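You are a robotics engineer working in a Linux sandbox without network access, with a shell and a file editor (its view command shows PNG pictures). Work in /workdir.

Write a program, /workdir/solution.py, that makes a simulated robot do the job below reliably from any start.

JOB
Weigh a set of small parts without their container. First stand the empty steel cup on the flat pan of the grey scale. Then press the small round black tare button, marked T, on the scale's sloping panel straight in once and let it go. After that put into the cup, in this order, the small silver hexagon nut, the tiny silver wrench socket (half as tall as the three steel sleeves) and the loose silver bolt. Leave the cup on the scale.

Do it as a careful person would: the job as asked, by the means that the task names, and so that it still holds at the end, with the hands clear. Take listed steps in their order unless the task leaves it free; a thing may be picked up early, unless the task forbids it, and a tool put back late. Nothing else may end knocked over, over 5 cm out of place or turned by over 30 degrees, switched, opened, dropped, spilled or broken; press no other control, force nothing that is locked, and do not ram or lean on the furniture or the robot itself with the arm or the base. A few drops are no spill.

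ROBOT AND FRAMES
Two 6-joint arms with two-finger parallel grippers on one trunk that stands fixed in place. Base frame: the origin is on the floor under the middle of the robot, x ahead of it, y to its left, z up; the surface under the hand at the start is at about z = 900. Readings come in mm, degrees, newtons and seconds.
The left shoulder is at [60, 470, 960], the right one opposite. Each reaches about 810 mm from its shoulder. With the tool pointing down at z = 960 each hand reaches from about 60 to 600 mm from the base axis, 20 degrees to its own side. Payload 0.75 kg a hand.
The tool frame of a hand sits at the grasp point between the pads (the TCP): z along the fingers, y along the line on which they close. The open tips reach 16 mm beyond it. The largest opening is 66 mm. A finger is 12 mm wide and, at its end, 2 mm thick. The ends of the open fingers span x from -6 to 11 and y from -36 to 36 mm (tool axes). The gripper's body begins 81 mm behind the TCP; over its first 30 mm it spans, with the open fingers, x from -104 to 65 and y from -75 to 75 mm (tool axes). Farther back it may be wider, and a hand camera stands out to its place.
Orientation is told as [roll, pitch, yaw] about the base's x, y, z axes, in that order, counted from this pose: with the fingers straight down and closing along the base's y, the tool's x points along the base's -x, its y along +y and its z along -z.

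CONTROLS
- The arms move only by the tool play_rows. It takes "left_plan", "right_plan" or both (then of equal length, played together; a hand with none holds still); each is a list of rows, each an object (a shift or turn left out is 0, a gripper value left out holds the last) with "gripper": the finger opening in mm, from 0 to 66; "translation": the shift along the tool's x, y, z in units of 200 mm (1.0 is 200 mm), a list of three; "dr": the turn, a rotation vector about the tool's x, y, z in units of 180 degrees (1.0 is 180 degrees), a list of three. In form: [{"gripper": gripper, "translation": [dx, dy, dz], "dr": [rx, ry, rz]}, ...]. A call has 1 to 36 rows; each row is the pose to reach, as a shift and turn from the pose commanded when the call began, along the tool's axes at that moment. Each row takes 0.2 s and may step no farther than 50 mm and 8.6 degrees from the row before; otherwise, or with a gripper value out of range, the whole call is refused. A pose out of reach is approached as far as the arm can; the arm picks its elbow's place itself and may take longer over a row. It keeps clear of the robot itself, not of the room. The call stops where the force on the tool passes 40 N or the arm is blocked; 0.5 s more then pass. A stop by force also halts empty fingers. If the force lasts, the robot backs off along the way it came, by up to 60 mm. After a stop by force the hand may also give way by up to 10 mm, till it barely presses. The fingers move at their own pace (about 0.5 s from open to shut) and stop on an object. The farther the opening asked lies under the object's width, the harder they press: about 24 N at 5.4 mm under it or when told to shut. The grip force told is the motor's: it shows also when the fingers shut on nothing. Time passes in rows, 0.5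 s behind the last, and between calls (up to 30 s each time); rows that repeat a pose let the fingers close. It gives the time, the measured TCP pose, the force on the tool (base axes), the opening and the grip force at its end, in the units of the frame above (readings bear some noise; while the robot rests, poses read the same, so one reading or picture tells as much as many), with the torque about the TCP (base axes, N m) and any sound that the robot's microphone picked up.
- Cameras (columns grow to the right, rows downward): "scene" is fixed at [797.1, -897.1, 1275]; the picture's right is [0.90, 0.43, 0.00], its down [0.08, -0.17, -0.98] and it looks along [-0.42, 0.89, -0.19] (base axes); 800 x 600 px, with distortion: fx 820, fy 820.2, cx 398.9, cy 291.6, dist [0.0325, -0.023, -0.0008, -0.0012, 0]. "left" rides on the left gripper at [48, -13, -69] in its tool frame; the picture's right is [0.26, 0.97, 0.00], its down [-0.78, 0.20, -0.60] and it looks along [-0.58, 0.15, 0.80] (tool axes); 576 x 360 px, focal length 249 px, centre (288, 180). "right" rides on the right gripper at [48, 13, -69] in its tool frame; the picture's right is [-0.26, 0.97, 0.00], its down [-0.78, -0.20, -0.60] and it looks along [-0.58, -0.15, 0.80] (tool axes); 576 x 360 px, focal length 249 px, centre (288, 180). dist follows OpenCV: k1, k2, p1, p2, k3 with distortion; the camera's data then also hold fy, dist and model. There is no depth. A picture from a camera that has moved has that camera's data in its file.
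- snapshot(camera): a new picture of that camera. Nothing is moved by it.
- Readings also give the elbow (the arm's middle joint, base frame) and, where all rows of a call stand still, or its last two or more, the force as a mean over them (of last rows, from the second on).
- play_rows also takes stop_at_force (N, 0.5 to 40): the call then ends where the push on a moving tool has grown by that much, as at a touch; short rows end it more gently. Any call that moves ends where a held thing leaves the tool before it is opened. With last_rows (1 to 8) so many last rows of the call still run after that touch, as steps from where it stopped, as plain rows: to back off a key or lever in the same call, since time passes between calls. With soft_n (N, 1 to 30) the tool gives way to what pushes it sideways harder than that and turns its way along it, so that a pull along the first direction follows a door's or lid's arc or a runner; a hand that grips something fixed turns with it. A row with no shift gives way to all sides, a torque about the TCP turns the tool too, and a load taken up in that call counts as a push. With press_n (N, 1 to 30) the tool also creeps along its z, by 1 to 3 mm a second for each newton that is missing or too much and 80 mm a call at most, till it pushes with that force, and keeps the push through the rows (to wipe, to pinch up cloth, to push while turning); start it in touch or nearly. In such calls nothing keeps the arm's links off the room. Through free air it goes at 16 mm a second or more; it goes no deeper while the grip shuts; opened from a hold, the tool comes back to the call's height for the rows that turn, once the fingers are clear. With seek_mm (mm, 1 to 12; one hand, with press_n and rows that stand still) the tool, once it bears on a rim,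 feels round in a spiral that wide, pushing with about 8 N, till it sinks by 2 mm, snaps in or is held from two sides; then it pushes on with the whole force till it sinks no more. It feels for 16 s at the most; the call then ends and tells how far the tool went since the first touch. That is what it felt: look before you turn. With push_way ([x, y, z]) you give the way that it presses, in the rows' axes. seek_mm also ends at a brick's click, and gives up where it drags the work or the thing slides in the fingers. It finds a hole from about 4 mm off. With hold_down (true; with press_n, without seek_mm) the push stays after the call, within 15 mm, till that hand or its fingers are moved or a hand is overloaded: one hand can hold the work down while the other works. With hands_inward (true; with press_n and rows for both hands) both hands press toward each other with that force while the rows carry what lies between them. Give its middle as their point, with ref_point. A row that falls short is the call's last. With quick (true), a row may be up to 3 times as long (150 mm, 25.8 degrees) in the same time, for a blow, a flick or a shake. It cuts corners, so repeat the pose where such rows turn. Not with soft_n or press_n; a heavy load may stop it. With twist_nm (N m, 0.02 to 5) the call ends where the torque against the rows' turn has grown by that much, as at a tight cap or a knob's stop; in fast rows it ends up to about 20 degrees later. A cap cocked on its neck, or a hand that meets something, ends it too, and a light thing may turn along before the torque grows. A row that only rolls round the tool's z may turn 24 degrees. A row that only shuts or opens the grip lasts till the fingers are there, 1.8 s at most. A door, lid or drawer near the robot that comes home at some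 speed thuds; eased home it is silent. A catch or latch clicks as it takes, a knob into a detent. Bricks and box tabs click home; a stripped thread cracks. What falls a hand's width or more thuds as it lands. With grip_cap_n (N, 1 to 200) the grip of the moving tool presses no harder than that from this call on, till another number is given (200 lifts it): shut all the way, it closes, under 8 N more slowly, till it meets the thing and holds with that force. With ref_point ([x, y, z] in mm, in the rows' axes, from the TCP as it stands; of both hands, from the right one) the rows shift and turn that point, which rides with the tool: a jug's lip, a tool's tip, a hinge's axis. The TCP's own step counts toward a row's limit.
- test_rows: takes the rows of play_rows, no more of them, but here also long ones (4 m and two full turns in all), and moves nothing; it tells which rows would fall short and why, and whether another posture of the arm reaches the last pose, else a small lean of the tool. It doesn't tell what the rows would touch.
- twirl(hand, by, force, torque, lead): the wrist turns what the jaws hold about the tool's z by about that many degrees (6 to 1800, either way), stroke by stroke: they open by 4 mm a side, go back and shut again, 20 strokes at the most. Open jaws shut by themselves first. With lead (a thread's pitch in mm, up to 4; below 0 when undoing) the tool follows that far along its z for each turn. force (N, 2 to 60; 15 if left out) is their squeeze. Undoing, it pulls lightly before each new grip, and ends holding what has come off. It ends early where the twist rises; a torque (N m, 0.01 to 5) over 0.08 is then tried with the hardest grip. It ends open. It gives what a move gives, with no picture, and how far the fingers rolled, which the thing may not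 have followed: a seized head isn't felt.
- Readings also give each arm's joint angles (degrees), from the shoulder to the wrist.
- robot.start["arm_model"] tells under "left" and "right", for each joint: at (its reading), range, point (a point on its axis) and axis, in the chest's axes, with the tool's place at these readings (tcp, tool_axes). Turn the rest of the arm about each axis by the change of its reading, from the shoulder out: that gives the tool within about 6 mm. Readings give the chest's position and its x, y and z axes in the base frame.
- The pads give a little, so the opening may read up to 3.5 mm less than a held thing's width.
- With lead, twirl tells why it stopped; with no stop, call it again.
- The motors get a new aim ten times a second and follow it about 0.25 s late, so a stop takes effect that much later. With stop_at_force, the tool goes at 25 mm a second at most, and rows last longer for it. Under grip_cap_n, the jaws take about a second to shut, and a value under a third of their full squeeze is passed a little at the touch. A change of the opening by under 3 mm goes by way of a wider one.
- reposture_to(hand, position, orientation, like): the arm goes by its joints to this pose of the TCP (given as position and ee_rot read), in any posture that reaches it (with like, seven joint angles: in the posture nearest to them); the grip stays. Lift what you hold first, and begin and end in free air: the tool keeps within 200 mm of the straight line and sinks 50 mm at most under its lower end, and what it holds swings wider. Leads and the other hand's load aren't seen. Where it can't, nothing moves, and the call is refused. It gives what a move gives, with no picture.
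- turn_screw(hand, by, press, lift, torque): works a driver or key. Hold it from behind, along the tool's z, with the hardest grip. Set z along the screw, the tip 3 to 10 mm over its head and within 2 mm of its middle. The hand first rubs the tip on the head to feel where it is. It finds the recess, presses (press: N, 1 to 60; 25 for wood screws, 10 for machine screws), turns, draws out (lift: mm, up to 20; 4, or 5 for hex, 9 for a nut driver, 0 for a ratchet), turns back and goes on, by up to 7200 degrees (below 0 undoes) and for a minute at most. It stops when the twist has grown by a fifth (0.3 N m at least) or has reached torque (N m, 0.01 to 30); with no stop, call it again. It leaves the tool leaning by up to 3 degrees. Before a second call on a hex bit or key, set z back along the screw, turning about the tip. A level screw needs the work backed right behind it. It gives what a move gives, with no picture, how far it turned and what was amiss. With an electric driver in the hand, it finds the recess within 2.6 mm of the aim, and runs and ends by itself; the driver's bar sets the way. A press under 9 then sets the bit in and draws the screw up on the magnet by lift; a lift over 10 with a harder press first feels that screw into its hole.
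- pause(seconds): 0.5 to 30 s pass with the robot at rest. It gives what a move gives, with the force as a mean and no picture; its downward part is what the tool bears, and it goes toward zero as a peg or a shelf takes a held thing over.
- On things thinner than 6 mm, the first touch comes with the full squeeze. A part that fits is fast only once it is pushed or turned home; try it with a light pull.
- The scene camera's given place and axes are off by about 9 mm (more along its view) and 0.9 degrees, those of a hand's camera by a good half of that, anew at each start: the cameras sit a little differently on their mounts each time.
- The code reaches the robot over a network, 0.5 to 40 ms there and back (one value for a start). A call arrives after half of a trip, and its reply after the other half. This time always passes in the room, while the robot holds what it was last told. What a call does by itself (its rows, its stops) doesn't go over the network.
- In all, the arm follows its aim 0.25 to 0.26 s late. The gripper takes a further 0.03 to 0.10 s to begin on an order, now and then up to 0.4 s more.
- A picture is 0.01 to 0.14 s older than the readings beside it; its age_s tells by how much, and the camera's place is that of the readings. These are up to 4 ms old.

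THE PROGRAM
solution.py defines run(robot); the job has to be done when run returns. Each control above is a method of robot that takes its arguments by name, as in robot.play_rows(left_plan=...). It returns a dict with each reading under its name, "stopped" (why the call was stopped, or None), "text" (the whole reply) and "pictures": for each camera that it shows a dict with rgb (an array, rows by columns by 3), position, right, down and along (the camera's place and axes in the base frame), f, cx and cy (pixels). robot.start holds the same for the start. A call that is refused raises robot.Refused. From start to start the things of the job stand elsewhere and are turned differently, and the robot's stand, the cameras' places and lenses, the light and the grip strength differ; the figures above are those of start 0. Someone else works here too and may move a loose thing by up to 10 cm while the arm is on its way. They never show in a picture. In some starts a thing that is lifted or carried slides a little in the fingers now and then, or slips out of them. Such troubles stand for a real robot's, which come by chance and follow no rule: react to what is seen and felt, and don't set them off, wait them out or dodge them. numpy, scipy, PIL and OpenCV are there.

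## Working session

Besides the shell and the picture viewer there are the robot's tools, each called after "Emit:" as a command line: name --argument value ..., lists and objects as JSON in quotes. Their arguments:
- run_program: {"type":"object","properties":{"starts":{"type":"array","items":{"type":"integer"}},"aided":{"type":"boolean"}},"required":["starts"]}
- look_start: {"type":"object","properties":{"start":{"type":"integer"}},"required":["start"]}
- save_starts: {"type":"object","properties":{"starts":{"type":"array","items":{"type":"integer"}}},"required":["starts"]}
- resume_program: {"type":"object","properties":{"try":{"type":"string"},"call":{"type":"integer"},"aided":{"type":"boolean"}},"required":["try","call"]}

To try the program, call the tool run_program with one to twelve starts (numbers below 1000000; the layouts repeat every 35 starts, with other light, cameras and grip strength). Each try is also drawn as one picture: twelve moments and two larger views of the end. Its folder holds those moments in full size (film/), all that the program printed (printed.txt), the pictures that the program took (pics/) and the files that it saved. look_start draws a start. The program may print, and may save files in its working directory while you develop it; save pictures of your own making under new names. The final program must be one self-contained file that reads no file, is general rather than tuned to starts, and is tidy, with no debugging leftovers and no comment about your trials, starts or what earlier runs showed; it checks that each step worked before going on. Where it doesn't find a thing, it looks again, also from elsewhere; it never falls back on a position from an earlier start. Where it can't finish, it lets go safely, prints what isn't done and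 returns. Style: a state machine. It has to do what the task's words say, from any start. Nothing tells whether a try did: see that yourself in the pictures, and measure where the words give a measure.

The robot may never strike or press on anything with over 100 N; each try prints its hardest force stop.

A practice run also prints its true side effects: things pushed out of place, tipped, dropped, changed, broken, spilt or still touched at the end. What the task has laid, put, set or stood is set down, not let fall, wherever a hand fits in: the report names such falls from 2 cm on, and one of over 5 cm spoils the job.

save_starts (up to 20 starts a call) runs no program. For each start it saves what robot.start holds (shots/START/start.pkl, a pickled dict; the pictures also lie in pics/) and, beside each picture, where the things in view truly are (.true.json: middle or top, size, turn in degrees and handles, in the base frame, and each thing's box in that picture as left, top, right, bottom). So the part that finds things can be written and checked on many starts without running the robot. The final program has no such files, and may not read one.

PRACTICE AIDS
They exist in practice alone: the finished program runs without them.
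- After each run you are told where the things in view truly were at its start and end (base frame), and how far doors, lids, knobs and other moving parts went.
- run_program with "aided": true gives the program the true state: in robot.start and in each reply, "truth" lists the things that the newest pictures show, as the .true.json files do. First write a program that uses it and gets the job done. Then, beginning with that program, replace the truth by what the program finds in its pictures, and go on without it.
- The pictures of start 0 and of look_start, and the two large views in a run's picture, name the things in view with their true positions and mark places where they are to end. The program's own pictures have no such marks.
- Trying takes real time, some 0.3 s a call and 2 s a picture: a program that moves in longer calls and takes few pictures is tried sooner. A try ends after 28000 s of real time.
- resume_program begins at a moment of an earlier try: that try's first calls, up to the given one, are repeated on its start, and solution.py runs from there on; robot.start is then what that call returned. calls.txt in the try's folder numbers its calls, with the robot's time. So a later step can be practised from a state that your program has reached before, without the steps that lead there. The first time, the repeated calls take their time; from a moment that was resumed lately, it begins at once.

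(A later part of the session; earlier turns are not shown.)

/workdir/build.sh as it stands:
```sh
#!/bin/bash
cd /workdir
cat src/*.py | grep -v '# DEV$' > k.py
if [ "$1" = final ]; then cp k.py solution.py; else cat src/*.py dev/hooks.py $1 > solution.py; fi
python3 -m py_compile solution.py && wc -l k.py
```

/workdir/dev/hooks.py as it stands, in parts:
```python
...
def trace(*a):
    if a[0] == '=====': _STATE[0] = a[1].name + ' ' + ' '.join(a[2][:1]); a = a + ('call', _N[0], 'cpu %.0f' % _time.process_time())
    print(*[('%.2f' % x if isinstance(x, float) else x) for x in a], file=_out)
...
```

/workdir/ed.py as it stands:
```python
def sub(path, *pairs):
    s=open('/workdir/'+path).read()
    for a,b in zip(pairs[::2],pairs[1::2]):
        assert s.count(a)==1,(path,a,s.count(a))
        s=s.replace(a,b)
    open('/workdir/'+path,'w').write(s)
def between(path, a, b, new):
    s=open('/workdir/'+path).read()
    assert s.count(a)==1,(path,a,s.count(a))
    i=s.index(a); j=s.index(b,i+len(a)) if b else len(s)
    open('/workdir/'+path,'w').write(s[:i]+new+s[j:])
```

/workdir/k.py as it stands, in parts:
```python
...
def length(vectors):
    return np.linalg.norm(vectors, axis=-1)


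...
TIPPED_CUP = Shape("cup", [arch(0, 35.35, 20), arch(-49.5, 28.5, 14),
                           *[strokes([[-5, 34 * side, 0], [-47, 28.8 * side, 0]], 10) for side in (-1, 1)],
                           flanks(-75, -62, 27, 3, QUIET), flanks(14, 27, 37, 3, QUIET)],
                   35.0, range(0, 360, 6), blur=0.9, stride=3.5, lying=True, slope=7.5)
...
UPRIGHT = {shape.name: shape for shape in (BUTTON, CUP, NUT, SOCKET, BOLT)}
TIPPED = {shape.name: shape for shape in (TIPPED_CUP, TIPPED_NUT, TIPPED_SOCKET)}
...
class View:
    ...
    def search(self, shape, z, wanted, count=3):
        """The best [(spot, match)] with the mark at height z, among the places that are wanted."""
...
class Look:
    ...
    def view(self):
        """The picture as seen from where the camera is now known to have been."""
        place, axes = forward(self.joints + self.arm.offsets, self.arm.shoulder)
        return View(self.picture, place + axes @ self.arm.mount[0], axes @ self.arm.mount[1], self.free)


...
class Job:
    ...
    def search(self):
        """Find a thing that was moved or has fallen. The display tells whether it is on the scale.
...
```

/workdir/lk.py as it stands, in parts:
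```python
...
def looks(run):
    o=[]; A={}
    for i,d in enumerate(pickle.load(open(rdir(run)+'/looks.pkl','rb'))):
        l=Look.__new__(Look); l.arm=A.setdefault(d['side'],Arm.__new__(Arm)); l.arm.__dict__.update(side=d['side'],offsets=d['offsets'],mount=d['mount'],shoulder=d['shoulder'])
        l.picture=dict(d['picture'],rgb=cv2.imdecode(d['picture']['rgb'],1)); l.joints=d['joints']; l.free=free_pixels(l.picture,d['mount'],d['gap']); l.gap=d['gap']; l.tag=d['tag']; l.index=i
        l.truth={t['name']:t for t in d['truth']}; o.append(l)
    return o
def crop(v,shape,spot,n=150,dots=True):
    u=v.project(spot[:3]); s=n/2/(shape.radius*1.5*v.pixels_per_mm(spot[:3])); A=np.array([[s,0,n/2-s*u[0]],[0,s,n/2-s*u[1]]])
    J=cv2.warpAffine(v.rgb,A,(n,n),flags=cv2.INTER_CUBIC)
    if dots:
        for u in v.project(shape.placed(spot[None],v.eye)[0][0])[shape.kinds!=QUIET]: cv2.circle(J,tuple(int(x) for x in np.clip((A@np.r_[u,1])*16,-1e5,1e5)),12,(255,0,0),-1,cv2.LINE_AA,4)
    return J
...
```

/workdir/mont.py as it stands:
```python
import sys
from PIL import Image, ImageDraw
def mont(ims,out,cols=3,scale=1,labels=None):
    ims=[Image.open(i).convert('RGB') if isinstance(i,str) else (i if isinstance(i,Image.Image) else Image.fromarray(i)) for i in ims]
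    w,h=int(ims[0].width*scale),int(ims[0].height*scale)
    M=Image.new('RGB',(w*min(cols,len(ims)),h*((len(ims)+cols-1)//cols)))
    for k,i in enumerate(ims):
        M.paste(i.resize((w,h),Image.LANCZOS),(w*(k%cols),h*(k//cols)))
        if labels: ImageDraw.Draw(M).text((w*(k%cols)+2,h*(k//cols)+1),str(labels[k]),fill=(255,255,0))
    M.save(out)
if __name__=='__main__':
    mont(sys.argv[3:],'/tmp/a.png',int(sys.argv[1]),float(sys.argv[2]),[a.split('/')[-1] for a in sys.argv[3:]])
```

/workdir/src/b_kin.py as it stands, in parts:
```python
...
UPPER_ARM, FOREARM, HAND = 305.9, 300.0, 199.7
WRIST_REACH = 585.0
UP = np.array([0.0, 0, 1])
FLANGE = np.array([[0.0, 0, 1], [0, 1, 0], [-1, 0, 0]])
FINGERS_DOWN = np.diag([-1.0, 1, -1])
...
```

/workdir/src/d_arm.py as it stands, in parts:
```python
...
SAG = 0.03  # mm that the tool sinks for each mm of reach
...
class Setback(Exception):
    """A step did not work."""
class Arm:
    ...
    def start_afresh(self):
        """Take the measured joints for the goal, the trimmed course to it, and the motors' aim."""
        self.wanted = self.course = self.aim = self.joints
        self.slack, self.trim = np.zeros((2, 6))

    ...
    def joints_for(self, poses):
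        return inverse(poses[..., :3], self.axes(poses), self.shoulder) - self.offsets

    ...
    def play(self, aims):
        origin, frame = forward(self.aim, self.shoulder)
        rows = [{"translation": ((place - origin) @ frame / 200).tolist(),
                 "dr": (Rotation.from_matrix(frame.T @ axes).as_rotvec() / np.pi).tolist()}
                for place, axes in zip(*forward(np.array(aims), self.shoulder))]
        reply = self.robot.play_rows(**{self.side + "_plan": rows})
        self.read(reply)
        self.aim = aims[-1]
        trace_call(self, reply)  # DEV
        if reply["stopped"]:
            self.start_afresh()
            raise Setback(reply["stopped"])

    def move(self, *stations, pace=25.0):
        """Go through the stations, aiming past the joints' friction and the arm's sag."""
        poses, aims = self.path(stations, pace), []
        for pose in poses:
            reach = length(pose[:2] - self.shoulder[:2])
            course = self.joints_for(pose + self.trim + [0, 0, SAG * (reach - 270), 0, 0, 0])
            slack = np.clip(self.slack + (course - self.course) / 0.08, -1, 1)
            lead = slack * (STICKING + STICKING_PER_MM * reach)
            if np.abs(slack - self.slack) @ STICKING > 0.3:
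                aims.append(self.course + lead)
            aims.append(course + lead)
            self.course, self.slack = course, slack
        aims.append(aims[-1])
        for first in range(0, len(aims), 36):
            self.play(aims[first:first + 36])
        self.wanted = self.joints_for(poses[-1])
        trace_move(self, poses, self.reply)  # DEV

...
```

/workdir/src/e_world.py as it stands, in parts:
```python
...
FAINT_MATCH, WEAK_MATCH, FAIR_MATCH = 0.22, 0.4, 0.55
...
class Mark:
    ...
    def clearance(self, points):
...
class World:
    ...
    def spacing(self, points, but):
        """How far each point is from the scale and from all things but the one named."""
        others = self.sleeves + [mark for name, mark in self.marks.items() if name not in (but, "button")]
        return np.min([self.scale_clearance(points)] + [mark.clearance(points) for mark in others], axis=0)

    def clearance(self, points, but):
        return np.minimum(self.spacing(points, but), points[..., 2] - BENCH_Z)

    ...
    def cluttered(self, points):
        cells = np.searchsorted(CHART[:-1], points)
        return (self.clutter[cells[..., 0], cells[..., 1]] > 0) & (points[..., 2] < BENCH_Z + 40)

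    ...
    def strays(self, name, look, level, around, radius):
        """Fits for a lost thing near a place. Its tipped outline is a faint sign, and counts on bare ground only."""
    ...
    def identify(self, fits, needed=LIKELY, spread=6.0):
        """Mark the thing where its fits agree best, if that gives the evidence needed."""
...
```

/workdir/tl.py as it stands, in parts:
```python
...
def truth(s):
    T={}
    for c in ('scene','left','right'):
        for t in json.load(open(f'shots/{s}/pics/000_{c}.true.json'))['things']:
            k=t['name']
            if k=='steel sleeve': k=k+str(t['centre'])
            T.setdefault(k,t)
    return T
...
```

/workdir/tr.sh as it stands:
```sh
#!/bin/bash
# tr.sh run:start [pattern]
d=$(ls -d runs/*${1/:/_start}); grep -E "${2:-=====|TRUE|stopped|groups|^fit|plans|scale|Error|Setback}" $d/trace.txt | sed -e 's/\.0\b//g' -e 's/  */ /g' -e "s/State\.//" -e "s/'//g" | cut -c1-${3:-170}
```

```bash
cd /workdir && python3 - <<'E'
from ed import *
sub('src/b_kin.py','WRIST_REACH = 585.0\n','WRIST_REACH = 585.0\nJOINT_RANGE = np.array([[-172, -180, 0, -172, -102, -172], [172, -12, 163, 172, 123, 172]])\n')
sub('src/d_arm.py','''        if reply["stopped"]:
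            self.start_afresh()
            raise Setback(reply["stopped"])
''','''        if reply["stopped"] or "out of reach" in reply["text"]:
            self.start_afresh()
            raise Setback(reply["stopped"] or "the arm falls short of its aim")
''','''            course = self.joints_for(pose + self.trim + [0, 0, SAG * (reach - 270), 0, 0, 0])
''','''            course = np.clip(self.joints_for(pose + self.trim + [0, 0, SAG * (reach - 270), 0, 0, 0]), *JOINT_RANGE)
''')
E
cat ds.py; cat lk.py; ./tr.sh 14:28 "groups|fit |plans|Setback|DROP|TRUE|=====" 200 | sed -n 1,80p
```

```text
from lk import *
import re
NAME={'cup':'steel cup'}
def gauge(run):
    tr=open(rdir(run)+'/trace.txt').read(); A=[];B=[]
    for m in re.finditer(r'^fit (?:nut|socket|cup) was \[(.*?)\] \[(.*?)\] (\S+) .*true \[(.*?)\]',tr,re.M):
        a=(np.array(m.group(1).split(),float)+np.array(m.group(2).split(),float))[:2]; b=np.array(m.group(4).split(','),float)[:2]
        if float(m.group(3))>.6 and length(a-b)<18: A.append(a);B.append(b)
    A=np.array(A)-[60,470];B=np.array(B)-[60,470]; t=np.median(bearing(A)-bearing(B))
    return lambda p:(turn(2,t)@(np.array(p)-[60,470,0]))+[60,470,0]
def collect(runs,name,cond):
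    out=[]
    for run in runs:
        g=gauge(run); seen=set()
        for l in looks(run):
            t=l.truth.get(NAME.get(name,name))
            if t and l.gap>25 and cond(t):
                p=g(t['centre']); v=l.view(); key=(tuple(t['centre']),tuple((v.eye/12).round()))
                if key not in seen and unit(v.eye-p)[2]>.55 and sample(v.free,v.project(p+polygon(UPRIGHT[name].radius+4,8))[None]).mean()>.85:
                    seen.add(key); out.append((run,l.index,l.picture,v.eye,v.axes,np.uint8(v.free),p,t))
    return out
def view(d): return View(d[2],d[3],d[4],np.float32(d[5]))
def allruns(*n): return ['%d:%s'%(k,d.split('start')[1]) for k in n for d in sorted(glob.glob('runs/%03d_start*'%k))]
def test(D,shape,show=False,n=100,r=8):
    ms=[];ims=[];labs=[]
    for d in D:
        v=view(d); p=d[6]; z=(900 if p[2]<990 else 1005)+shape.height
        f=v.search(shape,z,lambda q: length((q-p)[:,:2])<r); ms.append(f[0][1] if f else 0)
        if show: ims.append(crop(v,shape,f[0][0] if f else np.r_[p,0],n)); labs.append('%s.%d %.2f'%(d[0].split(':')[1],d[1],ms[-1]))
    if show: mont(ims,'/tmp/a.png',1300//n,1.0,labs)
    return np.array(ms)
import os; os.environ['OMP_NUM_THREADS']=os.environ['OPENBLAS_NUM_THREADS']='1'
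import sys,pickle,glob,types,functools
from k import *
from mont import mont
np.set_printoptions(precision=1,suppress=True,linewidth=200)
def rdir(run): return glob.glob(f'runs/*{run.replace(":","_start")}')[0]
@functools.lru_cache(2)
def looks(run):
    o=[]; A={}
    for i,d in enumerate(pickle.load(open(rdir(run)+'/looks.pkl','rb'))):
        l=Look.__new__(Look); l.arm=A.setdefault(d['side'],Arm.__new__(Arm)); l.arm.__dict__.update(side=d['side'],offsets=d['offsets'],mount=d['mount'],shoulder=d['shoulder'])
        l.picture=dict(d['picture'],rgb=cv2.imdecode(d['picture']['rgb'],1)); l.joints=d['joints']; l.free=free_pixels(l.picture,d['mount'],d['gap']); l.gap=d['gap']; l.tag=d['tag']; l.index=i
        l.truth={t['name']:t for t in d['truth']}; o.append(l)
    return o
def crop(v,shape,spot,n=150,dots=True):
    u=v.project(spot[:3]); s=n/2/(shape.radius*1.5*v.pixels_per_mm(spot[:3])); A=np.array([[s,0,n/2-s*u[0]],[0,s,n/2-s*u[1]]])
    J=cv2.warpAffine(v.rgb,A,(n,n),flags=cv2.INTER_CUBIC)
    if dots:
        for u in v.project(shape.placed(spot[None],v.eye)[0][0])[shape.kinds!=QUIET]: cv2.circle(J,tuple(int(x) for x in np.clip((A@np.r_[u,1])*16,-1e5,1e5)),12,(255,0,0),-1,cv2.LINE_AA,4)
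    return J
if __name__=='__main__':
    L=looks(sys.argv[1])
    if len(sys.argv)>4: L=[L[i] for i in eval(sys.argv[4]) if i<len(L)]
    mont([l.picture['rgb'] for l in L],'/tmp/a.png',int(sys.argv[2]),float(sys.argv[3]),[f'{l.index} {l.arm.side} {l.tag}' for l in L])
===== SURVEY [cup, button, nut, socket, bolt] call 0 cpu 1
 look 0 TRUE cup [523, 158, 925] y135 t0 button [346, 340, 964] yNone tNone nut [392, 186, 904] y79 t0 socket [398, 129, 914] y132 t0 bolt [390, -10, 909] y-43 t0 
groups cup 0.72 [528. 156. 950. 0.] 8:0.89,9:0.81,10:0.71 | true [523, 158, 925]
groups nut 1.21 [398. 187. 908. 15.] 4:0.88,7:0.87,5:0.87 | 0.11 [ 533. -442. 908. 31.] 0:0.51 | true [392, 186, 904]
groups socket 1.05 [406. 122. 928. 10.] 5:0.90,8:0.85,9:0.84 | 0.23 [ 553. -115. 928. 2.] 0:0.60,1:0.51 | true [398, 129, 914]
groups button 0.54 [349. 342. 966. -2.] 4:0.82,12:0.70,5:0.56 | true [346, 340, 964]
groups button 0.58 [339. 338. 966. -1.] 4:0.82,12:0.76,5:0.56 | true [346, 340, 964]
groups cup 0.77 [517. 155. 950. 0.] 8:0.90,10:0.78,9:0.77 | 0.21 [515. 177. 950. 0.] 9:0.61 | true [523, 158, 925]
groups nut 1.23 [386. 182. 908. 16.] 4:0.89,7:0.87,5:0.87 | 0.10 [ 529. -455. 908. 31.] 0:0.50 | true [392, 186, 904]
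groups socket 1.08 [391. 126. 928. 11.] 1:0.90,5:0.89,8:0.87 | 0.23 [399. 141. 928. 3.] 9:0.63 | true [398, 129, 914]
groups bolt 0.98 [382. -14. 908. 139.] 9:0.86,10:0.82,11:0.80 | 0.30 [ 573. -273. 908. -3.] 3:0.70 | true [390, -10, 909]
groups sleeve 0.56 [ 542. -183. 955. 0.] 0:0.96 | 0.55 [ 548. -124. 955. 0.] 0:0.95 | 0.53 [540. -65. 955. 0.] 1:0.89,0:0.60 | 0.22 [ 535. -187. 955. 0.] 3:0.62 | true 
===== CHOOSE [cup, button, nut, socket, bolt] call 30 cpu 82
===== APPROACH [cup, button, nut, socket, bolt] call 30 cpu 82
plans 6.35 [484. 166.3 943. 7. 2.6 110.5] inf None
fit cup was [515.4 154.8 950. 0. ] [-1.1 -0.3 0. 0. ] 0.92 [-1.1 -0.2 0. 0. ] 0.92 true [523, 158, 925]
fit cup was [514.5 154.8 950. 0. ] [1.4 0.9 0. 0. ] 0.78 [1.4 0.9 0. 0. ] 0.78 true [523, 158, 925]
===== GRASP [cup, button, nut, socket, bolt] call 37 cpu 83
 look 16 TRUE cup [522, 159, 926] y136 t1 INHAND [ -1.4 -36.2 20.9]
 look 17 TRUE cup [519, 162, 957] y136 t0 INHAND [ -2.2 -36.4 21.6]
===== CHOOSE [cup, button, nut, socket, bolt] call 44 cpu 83
===== STAND_CUP [cup, button, nut, socket, bolt] call 44 cpu 83
DROP cup bench [ 463.3 195.5 1065.9 6.4 2.9 111.6]
 look 18 TRUE cup [502, 189, 1049] y139 t0 INHAND [ -1.5 -37. 21.8]
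Setback drop cup bench
===== RECOVER [cup, button, nut, socket, bolt] call 48 cpu 83
===== CHOOSE [cup, button, nut, socket, bolt] call 50 cpu 83
===== SEARCH [cup, button, nut, socket, bolt] call 50 cpu 83
 look 19 TRUE cup [561, 147, 933] y105 t83 
groups cup 0.09 [543. 157. 950. 0.] 20:0.49 | true [561, 147, 933]
groups cup 0.09 [543. 157. 950. 0.] 20:0.49 | 0.07 [551. 164. 950. 0.] 21:0.47 | true [561, 147, 933]
groups cup 0.09 [543. 157. 950. 0.] 20:0.49 | 0.07 [551. 164. 950. 0.] 21:0.47 | true [561, 147, 933]
groups cup 0.09 [543. 157. 950. 0.] 20:0.49 | 0.07 [551. 164. 950. 0.] 21:0.47 | true [561, 147, 933]
groups cup 0.09 [543. 157. 950. 0.] 20:0.49 | 0.07 [551. 164. 950. 0.] 21:0.47 | true [561, 147, 933]
groups cup 0.11 TIPPED [584. 144. 935. 330.] 25:0.51 | 0.09 [543. 157. 950. 0.] 20:0.49 | true [561, 147, 933]
groups cup 0.11 TIPPED [584. 144. 935. 330.] 25:0.51 | 0.09 [543. 157. 950. 0.] 20:0.49 | true [561, 147, 933]
groups cup 0.11 TIPPED [584. 144. 935. 330.] 25:0.51 | 0.10 TIPPED [302. 285. 935. 180.] 27:0.50 | true [561, 147, 933]
groups cup 0.11 TIPPED [584. 144. 935. 330.] 25:0.51 | 0.10 TIPPED [302. 285. 935. 180.] 27:0.50 | true [561, 147, 933]
groups cup 0.11 TIPPED [584. 144. 935. 330.] 25:0.51 | 0.10 TIPPED [302. 285. 935. 180.] 27:0.50 | true [561, 147, 933]
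groups cup 0.11 TIPPED [584. 144. 935. 330.] 25:0.51 | 0.10 TIPPED [302. 285. 935. 180.] 27:0.50 | true [561, 147, 933]
groups cup 0.13 TIPPED [572. 129. 935. 328.] 30:0.50,31:0.48 | 0.11 TIPPED [584. 144. 935. 330.] 25:0.51 | true [561, 147, 933]
groups cup 0.18 TIPPED [583. 139. 935. 320.] 32:0.54,25:0.51 | 0.13 TIPPED [572. 129. 935. 328.] 30:0.50,31:0.48,32:0.42 | true [561, 147, 933]
groups cup 0.18 TIPPED [583. 139. 935. 320.] 32:0.54,25:0.51 | 0.13 TIPPED [572. 129. 935. 328.] 30:0.50,31:0.48,32:0.42 | true [561, 147, 933]
groups cup 0.18 TIPPED [583. 139. 935. 320.] 32:0.54,25:0.51 | 0.13 TIPPED [572. 129. 935. 328.] 30:0.50,31:0.48,32:0.42 | true [561, 147, 933]
groups cup 0.18 TIPPED [583. 139. 935. 320.] 32:0.54,25:0.51 | 0.13 TIPPED [572. 129. 935. 328.] 30:0.50,31:0.48,32:0.42 | true [561, 147, 933]
groups cup 0.18 TIPPED [583. 139. 935. 320.] 32:0.54,25:0.51 | 0.13 TIPPED [572. 129. 935. 328.] 30:0.50,31:0.48,32:0.42 | true [561, 147, 933]
groups cup 0.18 TIPPED [583. 139. 935. 320.] 32:0.54,25:0.51 | 0.13 TIPPED [572. 129. 935. 328.] 30:0.50,31:0.48,32:0.42 | true [561, 147, 933]
groups cup 0.18 TIPPED [583. 139. 935. 320.] 32:0.54,25:0.51 | 0.13 TIPPED [572. 129. 935. 328.] 30:0.50,31:0.48,32:0.42 | true [561, 147, 933]
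groups cup 0.18 TIPPED [583. 139. 935. 320.] 32:0.54,25:0.51 | 0.13 TIPPED [572. 129. 935. 328.] 30:0.50,31:0.48,32:0.42 | true [561, 147, 933]
===== CHOOSE [cup, button, nut, socket, bolt] call 92 cpu 107
===== APPROACH [cup, button, nut, socket, bolt] call 92 cpu 107
plans inf None inf None
Setback the fingers find no way to the cup
===== RECOVER [cup, button, nut, socket, bolt] call 92 cpu 107
===== CHOOSE [cup, button, nut, socket, bolt] call 94 cpu 107
===== SEARCH [cup, button, nut, socket, bolt] call 94 cpu 107
groups cup 0.12 TIPPED [581. 139. 935. 324.] 39:0.52 | 0.03 TIPPED [572. 127. 935. 323.] 39:0.43 | true [561, 147, 933]
groups cup 0.12 TIPPED [581. 139. 935. 324.] 39:0.52 | 0.03 TIPPED [572. 127. 935. 323.] 39:0.43,40:0.41 | true [561, 147, 933]
groups cup 0.12 TIPPED [581. 139. 935. 324.] 39:0.52 | 0.10 TIPPED [578. 165. 935. 51.] 41:0.50 | true [561, 147, 933]
groups cup 0.12 TIPPED [581. 139. 935. 324.] 39:0.52 | 0.10 TIPPED [578. 165. 935. 51.] 41:0.50 | true [561, 147, 933]
groups cup 0.12 TIPPED [581. 139. 935. 324.] 39:0.52 | 0.10 TIPPED [578. 165. 935. 51.] 41:0.50 | true [561, 147, 933]
groups cup 0.12 TIPPED [581. 139. 935. 324.] 39:0.52 | 0.10 TIPPED [578. 165. 935. 51.] 41:0.50 | true [561, 147, 933]
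groups cup 0.14 TIPPED [564. 115. 935. 314.] 45:0.54 | 0.12 TIPPED [581. 139. 935. 324.] 39:0.52 | true [561, 147, 933]
groups cup 0.14 TIPPED [564. 115. 935. 314.] 45:0.54 | 0.12 TIPPED [581. 139. 935. 324.] 39:0.52 | true [561, 147, 933]
groups cup 0.18 TIPPED [581. 140. 935. 330.] 47:0.54,39:0.52 | 0.14 TIPPED [564. 115. 935. 314.] 45:0.54 | true [561, 147, 933]
groups cup 0.18 TIPPED [581. 140. 935. 330.] 47:0.54,39:0.52 | 0.14 TIPPED [564. 115. 935. 314.] 45:0.54 | true [561, 147, 933]
groups cup 0.18 TIPPED [581. 140. 935. 330.] 47:0.54,39:0.52 | 0.14 TIPPED [564. 115. 935. 314.] 45:0.54 | true [561, 147, 933]
groups cup 0.18 TIPPED [581. 140. 935. 330.] 47:0.54,39:0.52 | 0.14 TIPPED [564. 115. 935. 314.] 45:0.54 | true [561, 147, 933]
groups cup 0.18 TIPPED [581. 140. 935. 330.] 47:0.54,39:0.52 | 0.14 TIPPED [564. 115. 935. 314.] 45:0.54 | true [561, 147, 933]
groups cup 0.18 TIPPED [581. 140. 935. 330.] 47:0.54,39:0.52 | 0.14 TIPPED [564. 115. 935. 314.] 45:0.54 | true [561, 147, 933]
groups cup 0.18 TIPPED [581. 140. 935. 330.] 47:0.54,39:0.52 | 0.14 TIPPED [564. 115. 935. 314.] 45:0.54 | true [561, 147, 933]
groups cup 0.18 TIPPED [581. 140. 935. 330.] 47:0.54,39:0.52 | 0.14 TIPPED [564. 115. 935. 314.] 45:0.54 | true [561, 147, 933]
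groups cup 0.18 TIPPED [581. 140. 935. 330.] 47:0.54,39:0.52 | 0.14 TIPPED [564. 115. 935. 314.] 45:0.54 | true [561, 147, 933]
===== CHOOSE [cup, button, nut, socket, bolt] call 128 cpu 128
===== APPROACH [cup, button, nut, socket, bolt] call 128 cpu 128
plans inf None inf None
Setback the fingers find no way to the cup
===== RECOVER [cup, button, nut, socket, bolt] call 128 cpu 128
===== CHOOSE [cup, button, nut, socket, bolt] call 130 cpu 128
===== SEARCH [cup, button, nut, socket, bolt] call 130 cpu 128
```

```bash
cd /workdir && ./build.sh && python3 - <<'E'
from lk import *
L=looks('14:28')
ims=[];labs=[]
for i in (19,20,21,22,23,24,25,30,31,32,39,41):
    l=L[i]; v=l.view()
    f=v.search(TIPPED_CUP,935,lambda q: length(q[:,:2]-[565,140])<50)
    sp=f[0][0] if f else np.array([560,145,935,0.])
    ims.append(crop(v,TIPPED_CUP,sp,300)); labs.append('%d %.2f %s'%(i,f[0][1] if f else 0,sp.round()))
mont(ims,'/tmp/a.png',4,1.0,labs)
print(L[19].truth['steel cup'], L[32].truth['steel cup'])
E
```

```text
1283 k.py
{'name': 'steel cup', 'centre': [561.0, 147.0, 933.0], 'size': [72.0, 70.0, 50.0], 'yaw': 105.0, 'tilt': 83, 'foot_top_z': [891.0, 975.0]} {'name': 'steel cup', 'centre': [561.0, 147.0, 933.0], 'size': [72.0, 70.0, 50.0], 'yaw': 105.0, 'tilt': 83, 'foot_top_z': [891.0, 975.0]}
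```

View /tmp/a.png

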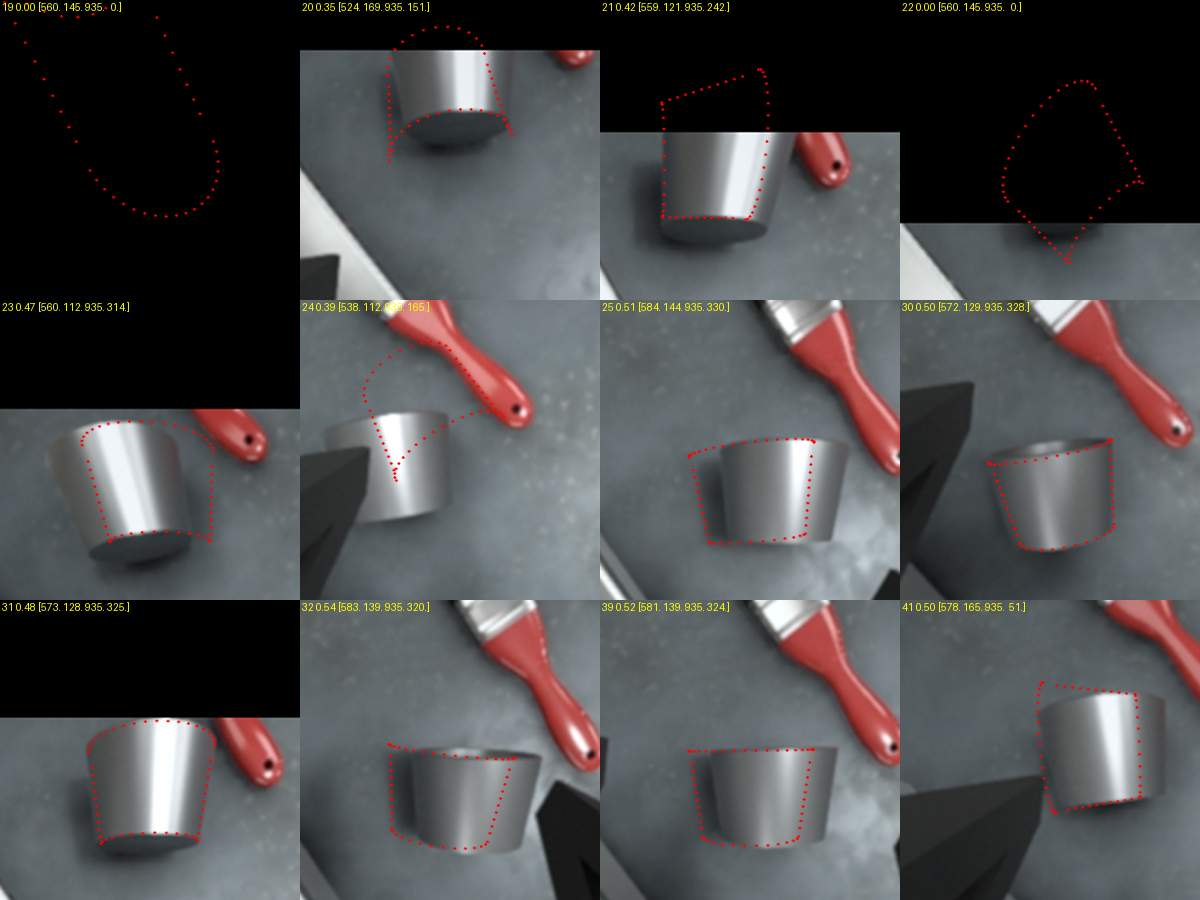

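```bash
cd /workdir && python3 - <<'E'
import glob,re
for f in sorted(glob.glob('runs/0*/trace.txt')):
    st='';ev=[];n=0
    for l in open(f):
        if l.startswith('====='): st=' '.join(l.split()[1:3]); n+='GRASP' in l
        if 'left the tool' in l: ev.append((st[6:],re.search(r't (\S+) at (\[.*?\])',l).groups()))
    print(f[5:-10],n,*ev)
E
```

```text
006_start0 0
006_start1 0
006_start10 0
006_start12 0
006_start2 0
006_start22 0
006_start4 0
006_start5 0
006_start7 0
006_start8 0
007_start2 4
008_start0 5Traceback (most recent call last):
  File "<stdin>", line 6, in <module>
AttributeError: 'NoneType' object has no attribute 'groups'
```

```bash
cd /workdir && python3 - <<'E'
import glob,re
for f in sorted(glob.glob('runs/0*/trace.txt')):
    st='';ev=[];n=0
    for l in open(f):
        if l.startswith('====='): st=' '.join(l.split()[1:3]); n+='GRASP' in l
        if 'left the tool' in l and 'EVENT' in l: ev.append(st[6:]+' '+l.split('gap')[0][12:70])
    if n: print(f[5:-10],n,*ev)
E
```

```text
007_start2 4
008_start0 5
008_start22 2
008_start4 5
008_start8 5
009_start22 4
009_start25 4
009_start8 8 GRASP ['bolt']  146 t 275.10 at [ 446.3 -184.5  946.9  -11.9   13.6  -47. RECOVER ['bolt']  167 t 308.20 at [ 450.  -184.   953.2  -11.5   13.8  -48. RELAY ['bolt']  186 t 341.30 at [ 446.5 -148.8  956.2   -7.1   15.1  -64.
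010_start1 5 RECOVER ['bolt']  146 t 272.00 at [387.9 -97.2 943.6  31.4 -11.3 148.4] 
010_start11 4
010_start13 6
010_start14 4
010_start15 5
010_start3 5
010_start6 5
010_start9 5
012_start13 5
012_start16 4
012_start17 5 RELAY ['bolt']  146 t 276.10 at [ 417.   -28.4  950.9    8.3   15.2 -118.
012_start18 4
012_start19 4
012_start20 4
012_start21 4
012_start23 4
013_start14 9
013_start19 19
013_start26 10 FILL ['bolt']  364 t 692.20 at [ 450.2  386.4 1123.6   14.9   -5.3   78.
013_start28 5
014_start19 6
014_start27 9 RECOVER ['cup',  91 t 202.30 at [ 553.2  316.6 1082.8   19.5   17.  -119.  FILL ['socket',  158 t 320.50 at [461.6  89.4 964.5   9.7  -0.1  -2.5]  FILL ['socket',  202 t 404.50 at [ 563.2  174.3 1010.5   18.2   -0.4    0. RECOVER ['bolt']  297 t 575.50 at [412.4 -29.8 950.4  17.7   0.1   0.1] 
014_start28 1
014_start29 8
```

```bash
cd /workdir && python3 - <<'E'
from ed import *
between('src/e_world.py','    def strays(','    def identify(','''    def strays(self, name, look, level, around, radius):
        """Fits for a lost thing near a place. Amid clutter its outline counts for less, a tipped one for nothing."""
        def near(places):
            return (length(places[:, :2] - around) < radius) & (self.spacing(places, name) > 1)

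        def failures(fit):
            return sum(mark.shape is fit.shape and mark.clearance(fit.spot[:3]) < 1 for mark in self.misses)

        fits = [fit._replace(match=fit.match - 0.15 * self.cluttered(fit.spot[:3]))
                for fit in self.fits(UPRIGHT[name], [look], level, near)]
        if name in TIPPED:
            fits += self.fits(TIPPED[name], [look], level, lambda places: near(places) & ~self.cluttered(places))
        return [fit for fit in fits if fit.match > WEAK_MATCH and failures(fit) < 3]

''')
E
sed -n '/def strays/,/def identify/p' src/e_world.py | tail -5; ./build.sh; cat au.py; cat tr.sh
```

```text
        if name in TIPPED:
            fits += self.fits(TIPPED[name], [look], level, lambda places: near(places) & ~self.cluttered(places))
        return [fit for fit in fits if fit.match > WEAK_MATCH and failures(fit) < 3]

    def identify(self, fits, needed=LIKELY, spread=6.0):
1286 k.py
from lk import *
import re
ims=[];labs=[]
runs=[]
for a in sys.argv[1:]:
    runs+=[a] if ':' in a else sorted([a+':'+d.split('start')[1] for d in glob.glob('runs/%03d_start*'%int(a))],key=lambda r:int(r.split(':')[1]))
for run in runs:
    tr=open(rdir(run)+'/trace.txt').read(); L=looks(run)
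    sv=tr.split('===== State.CHOOSE')[0].split('\nscale')[-1]
    ev=' '.join('%s %s'%(n[0],'/'.join(re.findall(r'(?:^groups \w+|\|) (\d\.\d\d)',l)[:2])) for n in ('cup','nut','socket','bolt') for l in re.findall(r'^groups %s.*'%n,sv,re.M)[-1:])
    fit=' '.join('%s %s'%(n[:2],min(re.findall(r'^fit %s was \[.*?\] \[.*?\] (\d\.\d\d)'%n,tr,re.M),default='-')) for n in ('cup','button','nut','socket','bolt'))
    st={}; out=[]; cup=[]
    for i,l in enumerate(L):
        for n,t in l.truth.items(): st[n]=t
        if l.tag.startswith('FILL') and 'steel cup' in st: cup.append(st['steel cup']['centre'])
        if l.tag.startswith('FILL') and l.gap>60 and L[i-1].gap<25:
            n=l.tag.split()[1]; a,b=L[i-1].truth.get(n),l.truth.get(n)
            out.append('%s %s>%s'%(n[0],a and int(a['centre'][2]-1000),b and int(b['centre'][2]-1000))); last=l
    end=''
    if 'steel cup' in st:
        c=np.array(st['steel cup']['centre']); end=' '.join('%s r%d z%d t%s'%(n[0],length((st[n]['centre']-c)[:2]),st[n]['centre'][2]-1000,st[n].get('tilt')) for n in ('nut','socket','bolt') if n in st)+' cupshift %d'%(length(np.array(cup)-cup[0]).max() if cup else -1)
    room=re.findall(r'room (\S+)',tr)
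    same=[float(x) for x in re.findall(r'same_text (\S+)',tr)]
    ta=re.search(r'State.TARE.*?State.CHECK',tr,re.S); ck=re.search(r'click\n.*?err (\[.*?\]) F (\[.*?\])',tr)
    print(run,'| ev',ev,'| fit',fit,'| fall',*out,'| end',end,'| room',*[r[:-1] for r in room],'| disp %.1f/%.1f'%(max([s for s in same if s<97.5],default=0),min([s for s in same if s>=97.5],default=0)),'| clicks',tr.count('click'),'dz',ck and ck.group(1)[1:-1].split()[2],'| setbacks',tr.count('\nSetback'))
    if out:
        v=last.view(); m=re.search(r'look %d .*?fit cup was \[(.*?)\]'%last.index,tr,re.S); J=crop(v,CUP,np.array(m.group(1).split(),float),260,False)[30:-30,30:-30]
        w=World([]); w.scale=np.array(re.findall(r'^scale \[(.*?)\]',tr,re.M)[-1].split(),float)
        D=np.uint8(w.display([l for l in L if l.tag.startswith('CHECK')][-1]))[10:-10,10:-10]
        ims.append(np.vstack([J,np.dstack([D]*3)])); labs.append(run)
mont(ims,'/tmp/a.png',6,1.0,labs)
#!/bin/bash
# tr.sh run:start [pattern]
d=$(ls -d runs/*${1/:/_start}); grep -E "${2:-=====|TRUE|stopped|groups|^fit|plans|scale|Error|Setback}" $d/trace.txt | sed -e 's/\.0\b//g' -e 's/  */ /g' -e "s/State\.//" -e "s/'//g" | cut -c1-${3:-170}
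```

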